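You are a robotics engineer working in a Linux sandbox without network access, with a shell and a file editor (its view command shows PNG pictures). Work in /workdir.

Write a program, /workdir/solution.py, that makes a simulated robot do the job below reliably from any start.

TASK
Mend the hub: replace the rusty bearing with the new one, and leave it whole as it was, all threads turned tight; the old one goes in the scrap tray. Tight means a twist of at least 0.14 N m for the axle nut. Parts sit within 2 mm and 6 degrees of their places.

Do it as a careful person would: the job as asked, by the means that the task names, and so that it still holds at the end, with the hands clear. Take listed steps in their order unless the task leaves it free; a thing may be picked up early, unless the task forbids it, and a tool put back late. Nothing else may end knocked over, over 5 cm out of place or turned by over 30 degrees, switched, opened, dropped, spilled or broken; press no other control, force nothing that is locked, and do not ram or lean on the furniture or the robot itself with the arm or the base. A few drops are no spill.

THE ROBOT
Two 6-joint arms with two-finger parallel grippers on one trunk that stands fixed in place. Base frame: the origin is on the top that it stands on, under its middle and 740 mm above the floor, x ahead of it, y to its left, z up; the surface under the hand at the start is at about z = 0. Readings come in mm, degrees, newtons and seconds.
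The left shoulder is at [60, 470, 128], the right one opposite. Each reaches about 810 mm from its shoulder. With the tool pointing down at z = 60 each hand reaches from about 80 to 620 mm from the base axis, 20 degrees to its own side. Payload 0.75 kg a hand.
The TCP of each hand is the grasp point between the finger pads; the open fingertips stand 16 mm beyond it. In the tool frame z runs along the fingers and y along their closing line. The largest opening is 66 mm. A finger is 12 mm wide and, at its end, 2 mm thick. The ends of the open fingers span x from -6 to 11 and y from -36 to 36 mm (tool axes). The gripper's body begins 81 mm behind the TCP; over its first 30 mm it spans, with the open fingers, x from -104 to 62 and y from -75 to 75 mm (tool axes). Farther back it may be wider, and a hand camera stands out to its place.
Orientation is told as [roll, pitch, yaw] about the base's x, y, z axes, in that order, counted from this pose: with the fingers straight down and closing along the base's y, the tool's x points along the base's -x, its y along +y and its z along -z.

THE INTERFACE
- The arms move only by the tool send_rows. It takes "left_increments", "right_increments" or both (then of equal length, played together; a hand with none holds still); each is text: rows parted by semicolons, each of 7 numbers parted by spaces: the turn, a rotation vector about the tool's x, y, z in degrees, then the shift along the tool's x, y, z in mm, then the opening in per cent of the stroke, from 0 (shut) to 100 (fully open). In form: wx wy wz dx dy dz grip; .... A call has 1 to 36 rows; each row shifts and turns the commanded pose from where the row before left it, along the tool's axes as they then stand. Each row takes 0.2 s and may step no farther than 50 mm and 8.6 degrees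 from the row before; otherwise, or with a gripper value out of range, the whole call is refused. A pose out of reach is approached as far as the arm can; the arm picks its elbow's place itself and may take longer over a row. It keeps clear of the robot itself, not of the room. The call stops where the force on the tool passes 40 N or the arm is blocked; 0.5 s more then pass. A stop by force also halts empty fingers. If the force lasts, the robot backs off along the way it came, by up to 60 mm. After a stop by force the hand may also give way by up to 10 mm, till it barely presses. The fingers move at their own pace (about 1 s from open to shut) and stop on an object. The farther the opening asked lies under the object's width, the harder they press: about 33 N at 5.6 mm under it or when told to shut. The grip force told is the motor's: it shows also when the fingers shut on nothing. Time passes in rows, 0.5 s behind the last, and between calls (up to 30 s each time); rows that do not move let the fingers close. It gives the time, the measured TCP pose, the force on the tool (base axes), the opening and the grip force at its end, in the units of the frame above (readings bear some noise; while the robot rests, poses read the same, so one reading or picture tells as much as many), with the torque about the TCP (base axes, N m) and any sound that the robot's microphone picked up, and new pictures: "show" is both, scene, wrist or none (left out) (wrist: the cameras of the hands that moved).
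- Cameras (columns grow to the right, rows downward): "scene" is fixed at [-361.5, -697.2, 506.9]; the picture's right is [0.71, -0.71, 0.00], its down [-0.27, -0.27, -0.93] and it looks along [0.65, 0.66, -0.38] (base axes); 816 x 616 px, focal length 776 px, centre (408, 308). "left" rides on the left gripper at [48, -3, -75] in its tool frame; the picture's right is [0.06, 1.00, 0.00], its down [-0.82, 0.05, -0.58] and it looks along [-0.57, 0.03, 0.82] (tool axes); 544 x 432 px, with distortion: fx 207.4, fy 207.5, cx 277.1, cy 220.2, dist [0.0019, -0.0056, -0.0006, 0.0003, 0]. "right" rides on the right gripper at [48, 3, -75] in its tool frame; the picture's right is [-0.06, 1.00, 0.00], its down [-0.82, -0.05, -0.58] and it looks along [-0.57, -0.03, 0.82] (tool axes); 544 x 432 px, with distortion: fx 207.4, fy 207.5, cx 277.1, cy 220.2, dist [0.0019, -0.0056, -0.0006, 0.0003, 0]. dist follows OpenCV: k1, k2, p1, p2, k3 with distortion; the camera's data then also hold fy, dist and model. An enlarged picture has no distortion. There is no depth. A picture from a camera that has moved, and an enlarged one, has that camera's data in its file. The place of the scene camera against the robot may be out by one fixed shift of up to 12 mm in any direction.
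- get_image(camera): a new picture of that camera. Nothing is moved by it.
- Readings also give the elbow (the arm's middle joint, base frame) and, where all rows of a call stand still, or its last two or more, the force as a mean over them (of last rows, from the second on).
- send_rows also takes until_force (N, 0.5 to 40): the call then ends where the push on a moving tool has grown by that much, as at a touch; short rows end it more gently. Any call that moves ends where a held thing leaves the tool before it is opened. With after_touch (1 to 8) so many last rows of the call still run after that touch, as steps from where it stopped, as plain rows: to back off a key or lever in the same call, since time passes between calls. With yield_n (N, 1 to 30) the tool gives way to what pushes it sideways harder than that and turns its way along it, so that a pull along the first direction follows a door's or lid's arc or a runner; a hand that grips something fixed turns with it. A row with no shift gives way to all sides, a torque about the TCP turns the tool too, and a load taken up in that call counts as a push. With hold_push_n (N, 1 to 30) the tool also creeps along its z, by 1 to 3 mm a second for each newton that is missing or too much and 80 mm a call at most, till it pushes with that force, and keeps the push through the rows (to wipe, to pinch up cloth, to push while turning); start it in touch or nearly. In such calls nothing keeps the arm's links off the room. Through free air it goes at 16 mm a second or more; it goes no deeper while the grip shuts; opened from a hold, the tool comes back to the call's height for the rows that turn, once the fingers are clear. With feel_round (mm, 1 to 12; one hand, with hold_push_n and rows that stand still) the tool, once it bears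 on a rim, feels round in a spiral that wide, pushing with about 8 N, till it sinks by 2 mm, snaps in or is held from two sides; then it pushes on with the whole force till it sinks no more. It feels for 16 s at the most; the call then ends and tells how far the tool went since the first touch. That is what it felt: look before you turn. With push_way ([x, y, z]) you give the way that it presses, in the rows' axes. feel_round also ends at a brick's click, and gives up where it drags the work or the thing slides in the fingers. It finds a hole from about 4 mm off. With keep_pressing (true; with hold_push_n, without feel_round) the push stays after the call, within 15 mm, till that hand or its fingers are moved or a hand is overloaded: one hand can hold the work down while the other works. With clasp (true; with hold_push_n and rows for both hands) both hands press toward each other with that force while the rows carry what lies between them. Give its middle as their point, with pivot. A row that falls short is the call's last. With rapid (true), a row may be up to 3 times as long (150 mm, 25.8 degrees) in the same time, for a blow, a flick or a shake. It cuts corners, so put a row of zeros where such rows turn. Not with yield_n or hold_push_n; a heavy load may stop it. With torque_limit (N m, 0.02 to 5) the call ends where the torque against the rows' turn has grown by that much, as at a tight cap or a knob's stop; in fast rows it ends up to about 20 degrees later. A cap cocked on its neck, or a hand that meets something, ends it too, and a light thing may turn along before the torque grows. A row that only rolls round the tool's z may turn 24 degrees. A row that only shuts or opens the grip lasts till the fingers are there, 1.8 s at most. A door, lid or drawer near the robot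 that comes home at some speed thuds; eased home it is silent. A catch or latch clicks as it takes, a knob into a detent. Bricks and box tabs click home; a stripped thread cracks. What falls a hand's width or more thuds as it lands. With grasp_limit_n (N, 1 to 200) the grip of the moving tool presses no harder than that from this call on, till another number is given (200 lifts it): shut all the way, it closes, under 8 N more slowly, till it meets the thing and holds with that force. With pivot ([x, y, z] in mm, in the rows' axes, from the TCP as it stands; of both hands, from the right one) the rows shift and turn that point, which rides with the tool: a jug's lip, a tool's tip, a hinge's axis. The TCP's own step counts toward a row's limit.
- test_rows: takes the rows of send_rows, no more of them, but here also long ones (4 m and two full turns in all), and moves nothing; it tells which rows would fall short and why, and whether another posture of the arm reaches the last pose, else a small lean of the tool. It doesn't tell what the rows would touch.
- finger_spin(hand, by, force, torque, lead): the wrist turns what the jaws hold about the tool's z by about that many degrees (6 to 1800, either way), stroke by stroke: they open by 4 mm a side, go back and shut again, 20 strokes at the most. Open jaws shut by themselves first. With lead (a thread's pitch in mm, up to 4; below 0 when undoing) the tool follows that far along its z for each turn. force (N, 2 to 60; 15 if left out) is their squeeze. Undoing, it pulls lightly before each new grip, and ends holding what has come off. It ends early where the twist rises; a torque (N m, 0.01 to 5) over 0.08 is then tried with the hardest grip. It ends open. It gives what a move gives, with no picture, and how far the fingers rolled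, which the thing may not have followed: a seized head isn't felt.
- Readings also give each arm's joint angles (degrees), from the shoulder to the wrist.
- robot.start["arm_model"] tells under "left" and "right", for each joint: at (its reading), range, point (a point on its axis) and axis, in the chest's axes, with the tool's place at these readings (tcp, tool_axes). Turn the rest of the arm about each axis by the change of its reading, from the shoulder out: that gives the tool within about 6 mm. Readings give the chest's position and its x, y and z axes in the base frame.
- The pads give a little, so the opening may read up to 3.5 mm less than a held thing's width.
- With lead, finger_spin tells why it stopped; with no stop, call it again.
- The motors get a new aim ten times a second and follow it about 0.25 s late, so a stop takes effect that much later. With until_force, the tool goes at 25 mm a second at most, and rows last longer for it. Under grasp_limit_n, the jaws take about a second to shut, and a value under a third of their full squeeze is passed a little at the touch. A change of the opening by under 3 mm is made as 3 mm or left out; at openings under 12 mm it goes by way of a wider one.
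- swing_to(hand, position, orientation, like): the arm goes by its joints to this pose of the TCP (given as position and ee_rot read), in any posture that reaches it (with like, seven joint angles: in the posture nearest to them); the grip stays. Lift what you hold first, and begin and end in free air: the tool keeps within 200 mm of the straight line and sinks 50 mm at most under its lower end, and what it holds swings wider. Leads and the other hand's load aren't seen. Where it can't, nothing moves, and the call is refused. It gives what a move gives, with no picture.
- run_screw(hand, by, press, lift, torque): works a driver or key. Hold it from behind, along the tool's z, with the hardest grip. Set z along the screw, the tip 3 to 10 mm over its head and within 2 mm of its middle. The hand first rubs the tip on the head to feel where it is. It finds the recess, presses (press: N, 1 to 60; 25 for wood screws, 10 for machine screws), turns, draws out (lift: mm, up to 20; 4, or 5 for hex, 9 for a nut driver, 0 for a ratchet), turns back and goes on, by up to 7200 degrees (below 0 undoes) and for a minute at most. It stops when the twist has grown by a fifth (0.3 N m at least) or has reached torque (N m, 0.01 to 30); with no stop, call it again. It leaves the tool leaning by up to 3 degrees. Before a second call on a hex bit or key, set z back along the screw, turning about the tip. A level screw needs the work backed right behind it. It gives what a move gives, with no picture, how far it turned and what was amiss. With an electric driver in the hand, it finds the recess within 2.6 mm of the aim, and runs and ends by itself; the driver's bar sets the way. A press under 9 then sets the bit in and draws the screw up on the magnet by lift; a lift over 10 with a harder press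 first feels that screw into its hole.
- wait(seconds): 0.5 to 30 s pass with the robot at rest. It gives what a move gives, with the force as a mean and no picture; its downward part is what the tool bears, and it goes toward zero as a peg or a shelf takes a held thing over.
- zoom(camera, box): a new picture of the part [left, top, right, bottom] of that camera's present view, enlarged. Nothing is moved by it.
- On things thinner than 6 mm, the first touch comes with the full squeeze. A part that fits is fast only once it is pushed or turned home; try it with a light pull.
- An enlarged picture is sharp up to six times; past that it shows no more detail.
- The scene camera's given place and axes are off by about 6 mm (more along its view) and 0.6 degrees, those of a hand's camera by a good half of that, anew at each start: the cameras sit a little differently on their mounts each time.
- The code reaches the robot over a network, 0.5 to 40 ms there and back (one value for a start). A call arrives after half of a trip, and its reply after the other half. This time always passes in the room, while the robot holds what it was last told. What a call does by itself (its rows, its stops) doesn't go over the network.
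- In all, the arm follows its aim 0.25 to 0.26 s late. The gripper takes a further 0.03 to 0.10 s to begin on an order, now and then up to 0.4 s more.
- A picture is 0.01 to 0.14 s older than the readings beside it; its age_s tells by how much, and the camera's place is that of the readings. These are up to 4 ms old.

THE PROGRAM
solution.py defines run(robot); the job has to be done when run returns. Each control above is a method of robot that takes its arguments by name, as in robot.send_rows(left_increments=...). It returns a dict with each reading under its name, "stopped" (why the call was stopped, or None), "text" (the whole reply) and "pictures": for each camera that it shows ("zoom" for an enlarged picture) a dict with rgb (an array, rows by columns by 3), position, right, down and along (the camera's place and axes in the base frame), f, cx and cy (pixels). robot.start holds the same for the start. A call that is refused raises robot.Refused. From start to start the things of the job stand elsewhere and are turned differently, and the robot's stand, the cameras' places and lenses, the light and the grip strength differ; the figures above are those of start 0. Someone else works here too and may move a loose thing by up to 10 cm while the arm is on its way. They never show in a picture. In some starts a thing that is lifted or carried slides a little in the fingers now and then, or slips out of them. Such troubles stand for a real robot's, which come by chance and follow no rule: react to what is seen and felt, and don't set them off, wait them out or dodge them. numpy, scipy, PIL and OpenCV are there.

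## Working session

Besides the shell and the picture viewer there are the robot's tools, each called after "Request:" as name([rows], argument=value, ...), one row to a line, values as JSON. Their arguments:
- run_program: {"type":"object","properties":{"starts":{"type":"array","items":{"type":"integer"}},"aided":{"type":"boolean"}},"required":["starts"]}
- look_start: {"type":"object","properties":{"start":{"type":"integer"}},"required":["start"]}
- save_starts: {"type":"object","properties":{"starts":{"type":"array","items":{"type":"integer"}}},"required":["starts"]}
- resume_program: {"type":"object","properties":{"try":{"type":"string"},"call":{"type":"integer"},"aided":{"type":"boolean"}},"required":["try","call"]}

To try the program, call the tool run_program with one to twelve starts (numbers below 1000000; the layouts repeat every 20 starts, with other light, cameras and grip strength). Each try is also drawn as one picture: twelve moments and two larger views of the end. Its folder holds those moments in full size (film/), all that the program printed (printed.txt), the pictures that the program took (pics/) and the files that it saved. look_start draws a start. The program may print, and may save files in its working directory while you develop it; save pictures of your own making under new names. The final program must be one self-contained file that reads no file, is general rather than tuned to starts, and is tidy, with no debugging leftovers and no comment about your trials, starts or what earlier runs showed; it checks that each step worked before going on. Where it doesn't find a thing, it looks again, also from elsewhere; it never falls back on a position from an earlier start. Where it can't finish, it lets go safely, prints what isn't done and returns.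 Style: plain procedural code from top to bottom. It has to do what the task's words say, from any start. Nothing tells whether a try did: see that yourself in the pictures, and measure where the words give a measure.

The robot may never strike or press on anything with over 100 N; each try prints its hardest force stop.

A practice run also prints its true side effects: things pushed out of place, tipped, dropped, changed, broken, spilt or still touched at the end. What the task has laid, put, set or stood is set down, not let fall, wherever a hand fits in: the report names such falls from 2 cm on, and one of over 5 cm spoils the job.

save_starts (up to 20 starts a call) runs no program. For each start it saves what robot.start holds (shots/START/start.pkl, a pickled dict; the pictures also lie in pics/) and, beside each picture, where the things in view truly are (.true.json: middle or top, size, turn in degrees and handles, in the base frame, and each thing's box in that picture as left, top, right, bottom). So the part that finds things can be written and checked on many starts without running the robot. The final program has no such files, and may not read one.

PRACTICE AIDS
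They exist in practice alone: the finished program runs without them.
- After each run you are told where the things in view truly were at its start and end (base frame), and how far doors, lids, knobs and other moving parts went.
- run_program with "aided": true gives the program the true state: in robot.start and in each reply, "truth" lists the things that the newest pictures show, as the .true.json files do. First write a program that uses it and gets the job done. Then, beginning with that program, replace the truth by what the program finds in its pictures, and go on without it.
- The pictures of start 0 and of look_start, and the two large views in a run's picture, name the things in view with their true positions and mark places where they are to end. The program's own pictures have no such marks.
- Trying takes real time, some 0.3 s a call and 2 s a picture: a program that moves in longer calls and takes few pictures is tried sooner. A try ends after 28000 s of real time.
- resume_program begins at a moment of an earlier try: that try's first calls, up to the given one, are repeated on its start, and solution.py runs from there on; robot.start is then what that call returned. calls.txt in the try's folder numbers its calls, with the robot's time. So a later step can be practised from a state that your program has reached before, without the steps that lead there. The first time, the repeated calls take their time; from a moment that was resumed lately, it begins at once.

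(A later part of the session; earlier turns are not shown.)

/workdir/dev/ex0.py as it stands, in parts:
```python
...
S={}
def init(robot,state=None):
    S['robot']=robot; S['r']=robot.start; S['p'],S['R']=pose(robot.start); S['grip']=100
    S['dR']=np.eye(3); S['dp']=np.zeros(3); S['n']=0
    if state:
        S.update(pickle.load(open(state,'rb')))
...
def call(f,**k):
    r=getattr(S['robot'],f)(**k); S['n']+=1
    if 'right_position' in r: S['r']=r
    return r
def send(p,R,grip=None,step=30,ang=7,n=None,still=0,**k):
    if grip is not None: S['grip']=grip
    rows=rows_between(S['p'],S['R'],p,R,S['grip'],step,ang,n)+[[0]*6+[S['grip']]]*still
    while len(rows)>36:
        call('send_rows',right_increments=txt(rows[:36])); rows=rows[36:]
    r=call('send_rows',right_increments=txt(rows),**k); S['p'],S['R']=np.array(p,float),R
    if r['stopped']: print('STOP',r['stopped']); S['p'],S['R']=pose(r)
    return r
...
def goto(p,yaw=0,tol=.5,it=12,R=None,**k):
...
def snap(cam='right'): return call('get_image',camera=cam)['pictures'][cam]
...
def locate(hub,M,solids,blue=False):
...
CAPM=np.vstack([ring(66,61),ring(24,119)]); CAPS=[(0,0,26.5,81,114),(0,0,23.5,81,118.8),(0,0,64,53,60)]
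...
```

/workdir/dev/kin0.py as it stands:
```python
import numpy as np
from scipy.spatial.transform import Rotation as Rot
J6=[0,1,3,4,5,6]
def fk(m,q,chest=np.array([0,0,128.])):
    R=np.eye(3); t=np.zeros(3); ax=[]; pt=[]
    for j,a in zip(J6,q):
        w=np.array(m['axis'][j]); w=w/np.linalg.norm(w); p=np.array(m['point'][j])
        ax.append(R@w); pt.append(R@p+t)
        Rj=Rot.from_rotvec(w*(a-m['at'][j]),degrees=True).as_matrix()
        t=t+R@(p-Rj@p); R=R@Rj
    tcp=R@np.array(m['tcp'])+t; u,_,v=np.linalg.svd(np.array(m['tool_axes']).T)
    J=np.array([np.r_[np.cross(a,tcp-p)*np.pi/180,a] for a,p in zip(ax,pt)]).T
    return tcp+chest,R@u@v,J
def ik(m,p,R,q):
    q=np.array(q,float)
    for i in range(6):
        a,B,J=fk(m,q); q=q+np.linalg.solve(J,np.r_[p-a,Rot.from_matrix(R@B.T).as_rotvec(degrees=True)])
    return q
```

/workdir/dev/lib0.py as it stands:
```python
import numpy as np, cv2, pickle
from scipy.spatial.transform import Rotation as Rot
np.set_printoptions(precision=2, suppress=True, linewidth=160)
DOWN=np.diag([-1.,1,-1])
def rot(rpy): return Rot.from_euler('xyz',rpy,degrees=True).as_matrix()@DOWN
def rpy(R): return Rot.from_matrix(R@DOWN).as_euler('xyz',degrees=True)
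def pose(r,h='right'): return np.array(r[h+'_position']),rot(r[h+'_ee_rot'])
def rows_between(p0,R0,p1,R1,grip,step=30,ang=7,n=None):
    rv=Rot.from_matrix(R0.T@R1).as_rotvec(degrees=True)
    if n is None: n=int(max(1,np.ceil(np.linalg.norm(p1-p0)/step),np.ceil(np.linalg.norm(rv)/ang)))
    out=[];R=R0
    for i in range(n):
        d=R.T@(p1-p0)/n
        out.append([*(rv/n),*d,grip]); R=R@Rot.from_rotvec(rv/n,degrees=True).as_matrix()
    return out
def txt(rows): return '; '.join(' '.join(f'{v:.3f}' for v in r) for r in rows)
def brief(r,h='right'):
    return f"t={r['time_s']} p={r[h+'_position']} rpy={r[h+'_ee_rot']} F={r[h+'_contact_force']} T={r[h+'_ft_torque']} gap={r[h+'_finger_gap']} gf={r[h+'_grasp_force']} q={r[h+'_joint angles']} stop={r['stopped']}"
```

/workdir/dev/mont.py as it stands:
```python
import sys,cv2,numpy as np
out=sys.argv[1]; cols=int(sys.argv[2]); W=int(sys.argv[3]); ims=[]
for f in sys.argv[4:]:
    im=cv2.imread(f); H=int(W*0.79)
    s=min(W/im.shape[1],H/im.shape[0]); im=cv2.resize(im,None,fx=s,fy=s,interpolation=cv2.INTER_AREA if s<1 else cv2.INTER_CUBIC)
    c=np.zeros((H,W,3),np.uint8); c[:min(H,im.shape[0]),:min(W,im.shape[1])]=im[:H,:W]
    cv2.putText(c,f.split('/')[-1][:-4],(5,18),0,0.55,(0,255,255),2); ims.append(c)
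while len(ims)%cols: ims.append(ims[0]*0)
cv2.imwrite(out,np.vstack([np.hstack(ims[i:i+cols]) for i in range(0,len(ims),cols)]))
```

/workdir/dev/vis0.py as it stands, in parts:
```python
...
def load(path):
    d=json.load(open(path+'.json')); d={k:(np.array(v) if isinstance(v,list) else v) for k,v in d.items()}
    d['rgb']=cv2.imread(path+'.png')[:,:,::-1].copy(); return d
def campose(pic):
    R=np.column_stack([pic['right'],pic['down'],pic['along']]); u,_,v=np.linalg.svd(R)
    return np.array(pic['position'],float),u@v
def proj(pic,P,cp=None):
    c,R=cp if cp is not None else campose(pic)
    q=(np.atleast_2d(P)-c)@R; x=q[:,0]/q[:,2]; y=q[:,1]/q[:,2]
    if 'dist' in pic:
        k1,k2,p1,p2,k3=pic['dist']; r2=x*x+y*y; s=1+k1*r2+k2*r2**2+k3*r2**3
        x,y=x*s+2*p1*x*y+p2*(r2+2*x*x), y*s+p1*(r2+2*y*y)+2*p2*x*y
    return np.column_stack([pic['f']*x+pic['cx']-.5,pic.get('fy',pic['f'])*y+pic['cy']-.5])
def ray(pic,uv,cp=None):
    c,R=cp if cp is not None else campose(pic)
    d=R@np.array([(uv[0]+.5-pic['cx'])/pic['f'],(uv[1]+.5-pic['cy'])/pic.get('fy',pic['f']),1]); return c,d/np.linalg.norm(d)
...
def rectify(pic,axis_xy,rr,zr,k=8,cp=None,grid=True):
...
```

```bash
cd /workdir/dev; python3 -c "import matplotlib" ; cat > t2.py <<'E'
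import pickle,glob,numpy as np
np.set_printoptions(precision=2,suppress=True,linewidth=160)
fs=sorted(glob.glob('../runs/01[1-4]*/log.pkl')); print(fs)
L=[pickle.load(open(f,'rb')) for f in fs]
for i,(tag,t,q0,qm,qc,F,T,p) in enumerate(L[0]):
    if tag in('ramp','vert') and i%2: continue
    print(tag,qc-qm, '|', L[1][i][4]-L[1][i][3], (qc-L[0][1][4])[:1])
print(L[0][5][2]-L[0][5][3])
E
python3 t2.py
```

```text
['../runs/011_start0/log.pkl', '../runs/011_start15/log.pkl', '../runs/011_start3/log.pkl', '../runs/011_start35/log.pkl']
start [0. 0. 0. 0. 0. 0.] | [0. 0. 0. 0. 0. 0.] [-59.39]
arrive [-0.11  0.29 -1.08  0.79 -0.03 -0.92] | [ 0.27  0.35 -0.66  0.4  -0.1  -0.19] [0.]
wait [-0.11  0.23 -0.95  0.9   0.1  -0.93] | [ 0.26  0.27 -0.6   0.4  -0.07 -0.09] [-0.]
wait [-0.13  0.17 -0.82  0.9   0.03 -0.95] | [ 0.25  0.32 -0.64  0.4   0.02 -0.1 ] [-0.]
wait [-0.14  0.16 -0.79  0.9   0.11 -0.86] | [ 0.24  0.29 -0.58  0.4  -0.01 -0.11] [-0.]
ramp [-0.01  0.15 -0.99  1.18  0.13 -0.4 ] | [ 0.07  0.27 -0.83  0.89  0.16 -0.08] [0.5]
ramp [-0.    0.17 -0.97  1.06  0.29 -0.31] | [-0.04  0.08 -0.66  0.96 -0.01 -0.13] [1.]
ramp [ 0.05 -0.04 -0.65  0.81  0.02 -0.28] | [-0.06  0.2  -0.66  1.03  0.17 -0.21] [1.5]
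ramp [-0.01  0.06 -0.91  1.06  0.09 -0.31] | [ 0.13  0.   -0.42  0.78 -0.04 -0.15] [2.]
ramp [-0.46 -0.47 -0.32  0.67 -0.38 -0.77] | [-0.39 -0.49  0.09  0.71 -0.17 -0.6 ] [1.5]
ramp [-0.67 -0.93  0.15  0.73 -0.22 -0.53] | [-0.59 -0.95  0.39  0.52 -0.43 -0.84] [1.]
ramp [-0.66 -0.86 -0.    0.67 -0.04 -0.48] | [-0.39 -0.87  0.13  0.47 -0.06 -0.59] [0.5]
ramp [-0.72 -1.11  0.17  0.9  -0.17 -0.54] | [-0.65 -0.84  0.15  0.79 -0.12 -0.76] [-0.]
ramp [-0.79 -0.76 -0.16  0.81  0.11 -0.59] | [-0.49 -1.08  0.35  0.51 -0.27 -0.53] [-0.5]
ramp [-0.74 -0.86  0.15  1.02 -0.17 -0.55] | [-0.49 -0.88  0.22  0.42 -0.13 -0.5 ] [-1.]
ramp [-0.61 -1.02  0.35  0.52 -0.5  -0.42] | [-0.46 -1.01  0.4   0.31 -0.46 -0.44] [-1.5]
ramp [-0.6  -1.02  0.28  0.61 -0.29 -0.33] | [-0.5  -1.01  0.41  0.41 -0.44 -0.59] [-2.]
ramp [-0.13 -0.54 -0.33  1.12  0.02 -0.35] | [-0.   -0.54 -0.03  0.71  0.02 -0.06] [-1.5]
ramp [-0.08 -0.09 -0.73  1.12  0.04 -0.41] | [-0.18 -0.02 -0.48  0.82 -0.08 -0.36] [-1.]
ramp [ 0.04  0.09 -0.84  1.02  0.05 -0.38] | [ 0.24  0.19 -0.76  0.61  0.17  0.07] [-0.5]
ramp [ 0.09  0.16 -0.87  0.8   0.1  -0.23] | [ 0.25  0.16 -0.6   0.71 -0.07  0.06] [-0.]
ramp [-0.08  0.19 -1.06  1.08  0.06 -0.35] | [ 0.21  0.24 -0.84  0.69  0.3   0.09] [0.5]
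ramp [-0.08  0.1  -0.85  0.95 -0.05 -0.38] | [ 0.18  0.14 -0.77  0.76  0.14  0.01] [1.]
ramp [ 0.04  0.17 -0.97  0.82  0.23 -0.28] | [ 0.13  0.11 -0.62  0.83 -0.07  0.  ] [1.5]
ramp [-0.05  0.16 -0.95  1.17  0.13 -0.36] | [-0.03  0.33 -0.86  0.89  0.37 -0.21] [2.]
wait [-0.05  0.1  -0.82  1.07  0.06 -0.35] | [-0.05  0.26 -0.77  0.89  0.36 -0.23] [2.]
wait [-0.14  0.09 -0.73  1.07  0.08 -0.44] | [-0.13 -0.11 -0.4   0.97 -0.05 -0.32] [2.]
step [-0.61 -1.04  0.14  0.41 -0.14 -0.61] | [-0.6  -0.82  0.35  0.51 -0.37 -0.71] [-2.]
wait [-0.6  -1.01  0.07  0.41 -0.1  -0.6 ] | [-0.57 -0.73  0.22  0.5  -0.24 -0.69] [-2.]
wait [-0.59 -1.    0.04  0.41 -0.08 -0.6 ] | [-0.55 -0.72  0.2   0.5  -0.22 -0.67] [-2.]
step [-0.19  0.25 -1.11  1.18  0.39 -0.29] | [ 0.12  0.25 -0.65  0.9   0.14 -0.07] [2.]
wait [-0.24  0.04 -0.87  0.87  0.18 -0.32] | [ 0.06  0.15 -0.58  0.79  0.09 -0.11] [2.]
wait [-0.23  0.02 -0.82  0.87  0.16 -0.31] | [ 0.06  0.13 -0.55  0.79  0.06 -0.12] [2.]
step [-0.83 -0.89  0.21  0.82 -0.27 -1.1 ] | [-0.41 -1.1   0.63  0.41 -0.67 -0.49] [-2.]
wait [-0.84 -0.86  0.11  0.92 -0.2  -1.03] | [-0.41 -0.75  0.23  0.5  -0.21 -0.43] [-2.]
wait [-0.83 -0.82  0.07  0.92 -0.2  -1.01] | [-0.46 -0.74  0.18  0.5  -0.17 -0.48] [-2.]
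step [-0.18  0.13 -0.9   1.18  0.1  -0.2 ] | [ 0.09  0.1  -0.62  0.79  0.08 -0.08] [2.]
wait [-0.17  0.03 -0.78  1.07 -0.01 -0.27] | [ 0.04 -0.03 -0.38  0.78 -0.14 -0.14] [2.]
wait [-0.18  0.06 -0.8   1.07  0.08 -0.28] | [ 0.05 -0.05 -0.32  0.68 -0.18 -0.12] [2.]
dither [-0.21 -0.46 -0.39  0.9  -0.06 -0.33] | [-0.18 -0.24 -0.23  0.6   0.06 -0.26] [-0.]
dither [-0.33 -0.52 -0.24  0.8  -0.25 -0.34] | [-0.18 -0.33 -0.21  0.7  -0.07 -0.48] [-0.]
vert [-0.29 -0.4   0.39  0.7  -0.4  -0.29] | [-0.2  -0.16  0.22  0.71 -0.07 -0.5 ] [-0.]
vert [-0.26 -0.27  0.44  0.71 -0.38 -0.27] | [-0.18 -0.03  0.27  0.71 -0.14 -0.5 ] [-0.]
vert [-0.26 -0.12  0.41  0.71 -0.49 -0.28] | [-0.18  0.08  0.29  0.71 -0.18 -0.5 ] [-0.]
vert [-0.26 -0.06  0.33  0.71 -0.38 -0.29] | [-0.12  0.04  0.38  0.61 -0.13 -0.44] [-0.]
vert [-0.27 -0.08  0.38  0.71 -0.31 -0.32] | [-0.12  0.05  0.42  0.61 -0.18 -0.45] [-0.]
vert [-0.28 -0.3  -0.17  0.71 -0.14 -0.31] | [-0.1  -0.1  -0.24  0.61  0.13 -0.42] [-0.]
vert [-0.24 -0.41 -0.64  0.7  -0.15 -0.26] | [-0.14 -0.3  -0.51  0.6   0.01 -0.44] [-0.]
vert [-0.25 -0.46 -0.8   0.7  -0.04 -0.26] | [-0.14 -0.35 -0.78  0.6   0.23 -0.44] [-0.]
vert [-0.27 -0.61 -0.74  0.7  -0.05 -0.28] | [-0.12 -0.5  -0.77  0.6   0.16 -0.41] [-0.]
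vert [-0.25 -0.73 -0.8   0.7  -0.07 -0.24] | [-0.11 -0.56 -0.66  0.59  0.11 -0.49] [-0.]
vert [-0.22 -0.58 -0.13  0.7  -0.19 -0.23] | [-0.13 -0.46 -0.    0.6  -0.15 -0.42] [-0.]
vert [-0.28 -0.42  0.09  0.81 -0.18 -0.31] | [-0.14 -0.32  0.33  0.61 -0.21 -0.44] [-0.]
vert [-0.28 -0.31  0.14  0.81 -0.14 -0.32] | [-0.11 -0.18  0.29  0.61 -0.11 -0.42] [-0.]
vert [-0.32 -0.18  0.15  0.81 -0.17 -0.37] | [-0.12 -0.05  0.29  0.61 -0.14 -0.43] [-0.]
vert [-0.28 -0.06  0.35  0.82 -0.2  -0.34] | [-0.11  0.07  0.15  0.61 -0.13 -0.44] [-0.]
[-0.02 -0.   -0.06 -0.01  0.1   0.03]Traceback (most recent call last):
  File "<string>", line 1, in <module>
    import matplotlib
ModuleNotFoundError: No module named 'matplotlib'
```

```bash
cd /workdir/dev; cat > t3.py <<'E'
from vis0 import *
# correct the scene camera using the cap + flange
p=load('../runs/002_start15/pics/009_zoom'); c,R=campose(p); hub=np.array([175,-150,0.])
def fixed(p):
    c,R=campose(p); c0,d=ray(p,proj(p,hub+[0,0,80])[0]); n=np.r_[hub[:2]-c[:2],0]; n/=np.linalg.norm(n); s=np.array([n[1],-n[0],0])
    d2=hub+[0,0,80+5.4]-10.0*s-c; d2/=np.linalg.norm(d2)
    return c-d*5,Rot.align_vectors([d],[d2])[0].as_matrix()@R
ims=[]
for f,rr,zr in (('010_start15/pics/308_zoom',30,(30,115)),('009_start15/pics/235_zoom',32,(65,150)),('004_start15/pics/072_zoom',30,(40,125))):
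    p=load('../runs/'+f); ims.append(rectify(p,hub[:2],rr,zr,10,fixed(p)))
cv2.imwrite('a.png',np.hstack(ims))
E
python3 t3.py
```

```text
(no output)
```

View /workdir/dev/a.png

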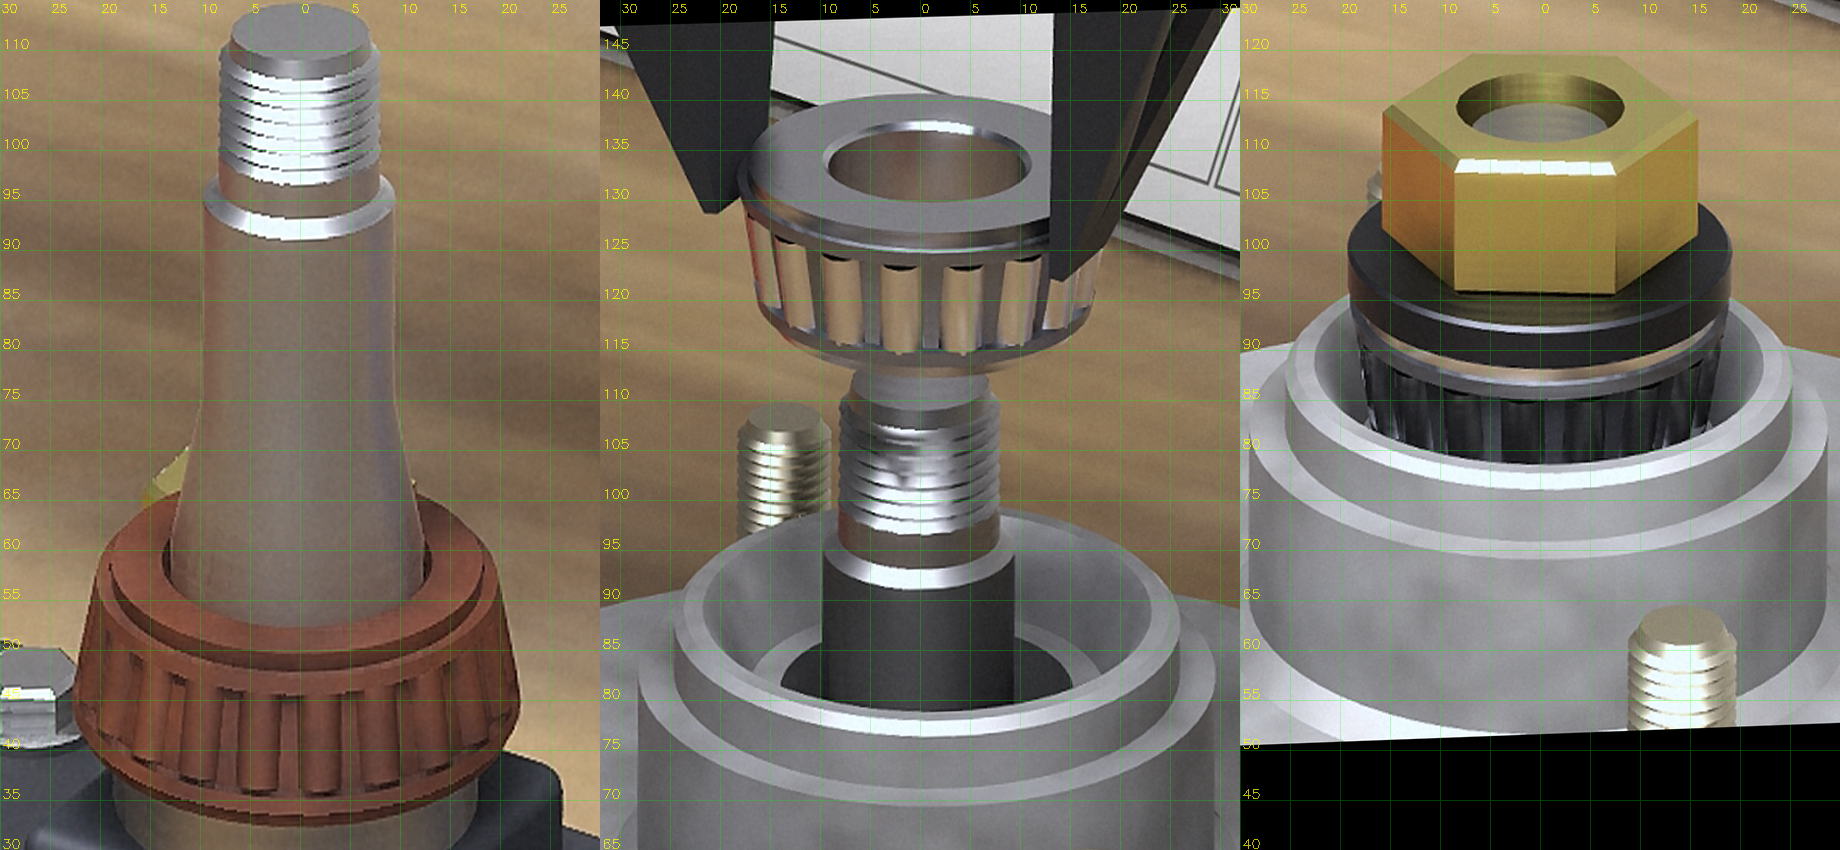

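```bash
cd /workdir; cat > solution.py <<'E'
import sys,time
sys.path.insert(0,'/workdir/dev')
from ex0 import *
from kin0 import *
def run(robot):
    init(robot); log=[]
    hub=np.array([x['centre'] for x in robot.start['truth'] if x['name']=='trailer hub'][0]); hub[2]=0
    sh=np.array([60,-470,0.]); u=(hub-sh)/np.linalg.norm(hub-sh); v=np.array([-u[1],u[0],0])
    for a,b,z,y in ((0,0,220,0),(0,0,150,0),(0,0,150,90),(0,0,150,160),(0,0,150,-90),(0,0,150,-160),(0,0,150,0),(0,0,104,0),(0,0,190,0),(-110,0,190,0),(-180,0,150,0),(-180,0,70,0),(-120,-100,150,45),(-120,-100,70,45),(-120,110,150,-45),(-120,110,70,-45),(-60,0,190,0),(0,-110,190,0),(0,-110,150,80),(0,-110,190,0),(110,0,190,150),(0,0,190,0)):
        p=hub+a*u+b*v+[0,0,z]; w=np.degrees(np.arctan2(*(p-sh)[1::-1]))
        yaw=w+y
        cur=S.get('yaw',0); 
        if abs(yaw-cur)>90:
            for k in (1,2,3): send(S['p'],rot([0,0,cur+(yaw-cur)*k/4]))
        if z>S['p'][2]+30: send(np.r_[S['p'][:2],z],S['R'])
        send(np.r_[p[:2],max(z,S['p'][2])],rot([0,0,yaw])); S['yaw']=yaw
        if z==104:
            locate(hub,CAPM,CAPS,True); goto(p+[0,0,30],yaw,it=3); send(S['p']-[0,0,25],S['R'],step=10,still=2); r=S['r']
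        else: r=send(p,rot([0,0,yaw]),still=2)
        log.append((r,snap()))
        if len(log)==1:
            zs=[call('zoom',camera='right',box=b)['pictures']['zoom'] for b in ([170,90,390,265],)]
    pickle.dump((hub,robot.start['arm_model']['right'],log,zs),open('log.pkl','wb'))
E
```

```text
(no output)
```

Request:
run_program(starts=[15,22,43,64,1,29], aided=true)

```text
start 15: the program ran to its end; ended at 99 s after 89 calls; force stops 0; side effects: none; picture: runs/012_start15/film.png
truly, at the start (base frame, mm): new bearing middle [225.0, -296.0, 8.0], turned -104.0 degrees; trailer hub middle [175.0, -150.0, 67.0], turned -90.0 degrees; dust cap middle [175.0, -150.0, 100.0], turned -90.0 degrees; scrap tray top [205.0, 80.0, 4.0], turned -90.0 degrees; fuse holder middle [270.0, 595.0, 10.0], turned -90.0 degrees; pushrod middle [280.0, -690.0, 42.0], turned -90.0 degrees; leaflet middle [543.0, -41.0, 133.0], turned -99.0 degrees
truly, at the end (base frame, mm): new bearing middle [225.0, -296.0, 8.0], turned -104.0 degrees; trailer hub middle [175.0, -150.0, 67.0], turned -90.0 degrees; dust cap middle [175.0, -150.0, 100.0], turned -90.0 degrees; scrap tray top [205.0, 80.0, 4.0], turned -90.0 degrees; scrap tray middle [205.0, 80.0, 14.0], turned -90.0 degrees; fuse holder middle [270.0, 595.0, 10.0], turned -90.0 degrees; leaflet middle [543.0, -41.0, 133.0], turned -99.0 degrees
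locate [ 2.67  7.4  -0.15] [-1.86 -2.26 -0.21] 0.82
goto 2 [ 176.47 -151.    134.15] [ 0.04 -0.12 70.12] cmd-meas [-2.69  0.68  3.65]

start 22: the program ran to its end; ended at 98 s after 89 calls; force stops 0; side effects: none; picture: runs/012_start22/film.png
truly, at the start (base frame, mm): new bearing middle [140.0, -231.0, 8.0], turned -54.0 degrees; trailer hub middle [175.0, -100.0, 67.0], turned -90.0 degrees; dust cap middle [175.0, -100.0, 100.0], turned -90.0 degrees; scrap tray top [205.0, 130.0, 4.0], turned -90.0 degrees; fuse holder middle [270.0, 645.0, 10.0], turned -90.0 degrees; leaflet middle [473.0, -102.0, 133.0], turned -96.0 degrees; pushrod middle [280.0, -640.0, 42.0], turned -90.0 degrees
truly, at the end (base frame, mm): new bearing middle [140.0, -231.0, 8.0], turned -54.0 degrees; trailer hub middle [175.0, -100.0, 67.0], turned -90.0 degrees; dust cap middle [175.0, -100.0, 100.0], turned -90.0 degrees; scrap tray top [205.0, 130.0, 4.0], turned -90.0 degrees; scrap tray middle [205.0, 130.0, 14.0], turned -90.0 degrees; leaflet middle [473.0, -102.0, 133.0], turned -96.0 degrees; fuse holder middle [270.0, 645.0, 10.0], turned -90.0 degrees
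locate [ 5.4  -2.48 -2.13] [-1.8  -1.38 -1.19] 0.79
goto 2 [ 174.5  -100.68  131.57] [ 0.16  0.43 72.72] cmd-meas [-0.3  -1.29  3.71]

start 43: the program ran to its end; ended at 98 s after 89 calls; force stops 0; side effects: none; picture: runs/012_start43/film.png
truly, at the start (base frame, mm): new bearing middle [62.0, -310.0, 8.0], turned 178.0 degrees; trailer hub middle [175.0, -200.0, 67.0], turned -90.0 degrees; dust cap middle [175.0, -200.0, 100.0], turned -90.0 degrees; scrap tray top [205.0, 30.0, 4.0], turned -90.0 degrees; fuse holder middle [270.0, 545.0, 10.0], turned -90.0 degrees; leaflet middle [510.0, -119.0, 133.0], turned -89.0 degrees; leaflet middle [624.0, 780.0, 133.0], turned -90.0 degrees
truly, at the end (base frame, mm): new bearing middle [62.0, -310.0, 8.0], turned 178.0 degrees; trailer hub middle [175.0, -200.0, 67.0], turned -90.0 degrees; dust cap middle [175.0, -200.0, 100.0], turned -90.0 degrees; scrap tray top [205.0, 30.0, 4.0], turned -90.0 degrees; fuse holder middle [270.0, 545.0, 10.0], turned -90.0 degrees; scrap tray middle [205.0, 30.0, 14.0], turned -90.0 degrees; leaflet middle [510.0, -119.0, 133.0], turned -89.0 degrees; leaflet middle [624.0, 780.0, 133.0], turned -90.0 degrees
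locate [  2.99 -11.4    8.9 ] [-2.56  1.21 -1.29] 0.81
goto 2 [ 174.09 -200.8   132.  ] [-0.06  0.13 66.91] cmd-meas [-1.94  2.07  0.97]

start 64: the program ran to its end; ended at 97 s after 89 calls; force stops 0; side effects: none; picture: runs/012_start64/film.png
truly, at the start (base frame, mm): new bearing middle [79.0, -324.0, 8.0], turned 51.0 degrees; trailer hub middle [175.0, -100.0, 67.0], turned -90.0 degrees; dust cap middle [175.0, -100.0, 100.0], turned -90.0 degrees; scrap tray top [205.0, 130.0, 4.0], turned -90.0 degrees; pushrod middle [280.0, -640.0, 42.0], turned -90.0 degrees; fuse holder middle [270.0, 645.0, 10.0], turned -90.0 degrees; pushrod middle [280.0, -680.0, 42.0], turned -90.0 degrees; pushrod middle [280.0, -720.0, 42.0], turned -90.0 degrees; leaflet middle [567.0, -127.0, 133.0], turned -92.0 degrees; pushrod middle [280.0, -760.0, 42.0], turned -90.0 degrees; pushrod holder middle [280.0, -740.0, 16.0], turned -90.0 degrees; rocker arm middle [166.0, -670.0, 8.0], turned -90.0 degrees
truly, at the end (base frame, mm): new bearing middle [79.0, -324.0, 8.0], turned 51.0 degrees; trailer hub middle [175.0, -100.0, 67.0], turned -90.0 degrees; dust cap middle [175.0, -100.0, 100.0], turned -90.0 degrees; scrap tray top [205.0, 130.0, 4.0], turned -90.0 degrees; scrap tray middle [205.0, 130.0, 14.0], turned -90.0 degrees; fuse holder middle [270.0, 645.0, 10.0], turned -90.0 degrees; leaflet middle [567.0, -127.0, 133.0], turned -92.0 degrees
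locate [ 6.17 -6.85  6.81] [-1.5   1.43 -1.28] 0.77
goto 2 [ 172.57 -100.95  131.01] [ 0.24  0.54 72.72] cmd-meas [-0.3   2.91  5.13]

start 1: the program ran to its end; ended at 97 s after 89 calls; force stops 0; side effects: none; picture: runs/012_start1/film.png
truly, at the start (base frame, mm): new bearing middle [13.0, -137.0, 8.0], turned -58.0 degrees; trailer hub middle [125.0, -100.0, 67.0], turned -90.0 degrees; dust cap middle [125.0, -100.0, 100.0], turned -90.0 degrees; scrap tray top [155.0, 130.0, 4.0], turned -90.0 degrees; fuse holder middle [220.0, 645.0, 10.0], turned -90.0 degrees; leaflet middle [490.0, -62.0, 133.0], turned -87.0 degrees; pushrod middle [230.0, -640.0, 42.0], turned -90.0 degrees
truly, at the end (base frame, mm): new bearing middle [13.0, -137.0, 8.0], turned -58.0 degrees; trailer hub middle [125.0, -100.0, 67.0], turned -90.0 degrees; dust cap middle [125.0, -100.0, 100.0], turned -90.0 degrees; scrap tray top [155.0, 130.0, 4.0], turned -90.0 degrees; scrap tray middle [155.0, 130.0, 14.0], turned -90.0 degrees; fuse holder middle [220.0, 645.0, 10.0], turned -90.0 degrees; leaflet middle [490.0, -62.0, 133.0], turned -87.0 degrees
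locate [-8.56 -1.89 -3.46] [0.28 4.65 2.04] 0.75
goto 2 [ 124.34 -100.49  132.74] [ 0.12  0.33 79.84] cmd-meas [-3.37  0.77  0.28]

start 29: the program ran to its end; ended at 98 s after 89 calls; force stops 0; side effects: none; picture: runs/012_start29/film.png
truly, at the start (base frame, mm): new bearing middle [287.0, -80.0, 8.0], turned -169.0 degrees; trailer hub middle [175.0, -100.0, 67.0], turned -90.0 degrees; dust cap middle [175.0, -100.0, 100.0], turned -90.0 degrees; scrap tray top [205.0, 130.0, 4.0], turned -90.0 degrees; scrap tray middle [205.0, 130.0, 14.0], turned -90.0 degrees; leaflet middle [483.0, -208.0, 133.0], turned -106.0 degrees
truly, at the end (base frame, mm): new bearing middle [287.0, -80.0, 8.0], turned -169.0 degrees; trailer hub middle [175.0, -100.0, 67.0], turned -90.0 degrees; dust cap middle [175.0, -100.0, 100.0], turned -90.0 degrees; scrap tray top [205.0, 130.0, 4.0], turned -90.0 degrees; scrap tray middle [205.0, 130.0, 14.0], turned -90.0 degrees; leaflet middle [483.0, -208.0, 133.0], turned -106.0 degrees
locate [-1.07 -0.97 -0.9 ] [-0.42  1.88  0.34] 0.79
goto 2 [ 174.53 -100.57  132.8 ] [-0.03  0.37 72.74] cmd-meas [-2.56  0.11 -2.07]
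```

```bash
cd /workdir/runs/012_start22/pics;  python3 /workdir/dev/mont.py /workdir/dev/a.png 5 360 $(ls *.png | grep -v ^000 | grep -E "right" | sed '8d' | head -20)
```

```text
(no output)
```

View /workdir/dev/a.png

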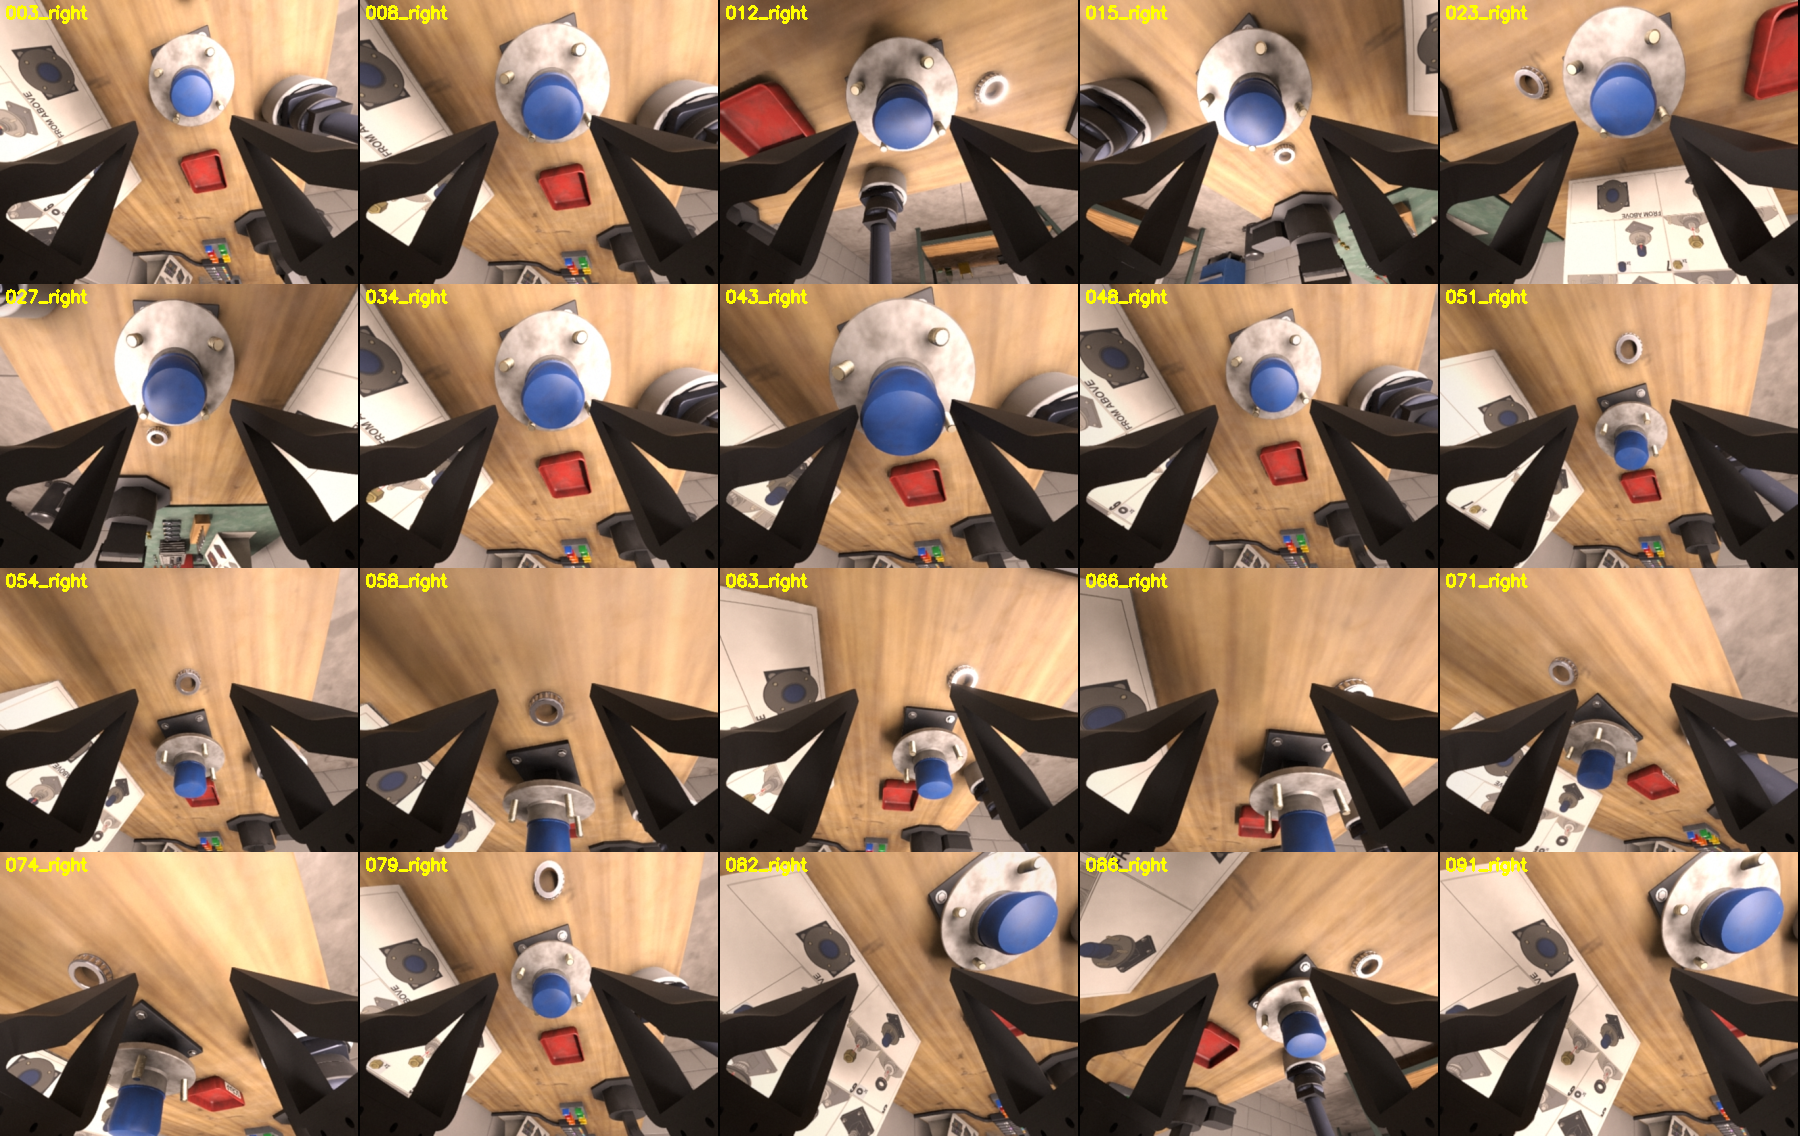

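```bash
cd /workdir/dev; cat > t4.py <<'E'
from vis0 import *
exec(open('t3.py').read().split('ims=[]')[0])
def onz(p,uv,z,cp=None):
    c,d=ray(p,uv,cp); return c+d*(z-c[2])/d[2]
p=load('../runs/002_start15/pics/009_zoom'); cp=fixed(p)
for uv,z in (((70,440),0),((70,420),9),((497,607),0),((497,585),9),((676,446),0),((676,425),9),((137,404),10),((611,422),10),((480,536),10)):
    print(uv,z,onz(p,uv,z,cp)-hub)
# fingers
p=load('../runs/004_start15/pics/005_zoom'); q=load('../runs/004_start15/pics/006_zoom')
log=pickle.load(open('../runs/003_start15/log.pkl','rb'))
from lib0 import pose
r=log[7]; tp,tR=pose(r); c,R=campose(r['pictures']['right']); ct=tR.T@(c-tp); Rt=tR.T@R
print('mount',ct,Rt)
ct=ct+np.array([3.3,-.6,0])
k=544/593
for pic,pts in ((p,[(203,241),(238,368),(186,240)]),(q,[(270,190),(251,322),(290,188)])):
    for u,v in pts: print(onz(pic,(u*k,v*k),16,(ct,Rt)))
ims=[cv2.resize(log[i]['pictures']['right']['rgb'][:,:,::-1],None,fx=1.5,fy=1.5) for i in (7,9)]
cv2.imwrite('a.png',np.hstack([cv2.convertScaleAbs(i,alpha=2) for i in ims]))
E
python3 t4.py
```

```text
(70, 440) 0 [-45.52  74.45   0.  ]
(70, 420) 9 [-48.96  71.62   9.  ]
(497, 607) 0 [-46.79 -67.12   0.  ]
(497, 585) 9 [-50.29 -68.78   9.  ]
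(676, 446) 0 [ 53.23 -68.76   0.  ]
(676, 425) 9 [ 49.44 -70.11   9.  ]
(137, 404) 10 [-32.    60.48  10.  ]
(611, 422) 10 [ 38.54 -55.06  10.  ]
(480, 536) 10 [-34.39 -54.48  10.  ]
mount [ 47.75   2.07 -74.83] [[-0.06 -0.82 -0.57]
 [ 1.   -0.05 -0.04]
 [ 0.   -0.58  0.82]]
[ 14.06 -36.54  16.  ]
[  3.86 -36.68  16.  ]
[ 14.21 -37.73  16.  ]
[13.81 30.62 16.  ]
[ 3.68 30.55 16.  ]
[13.87 31.99 16.  ]
```

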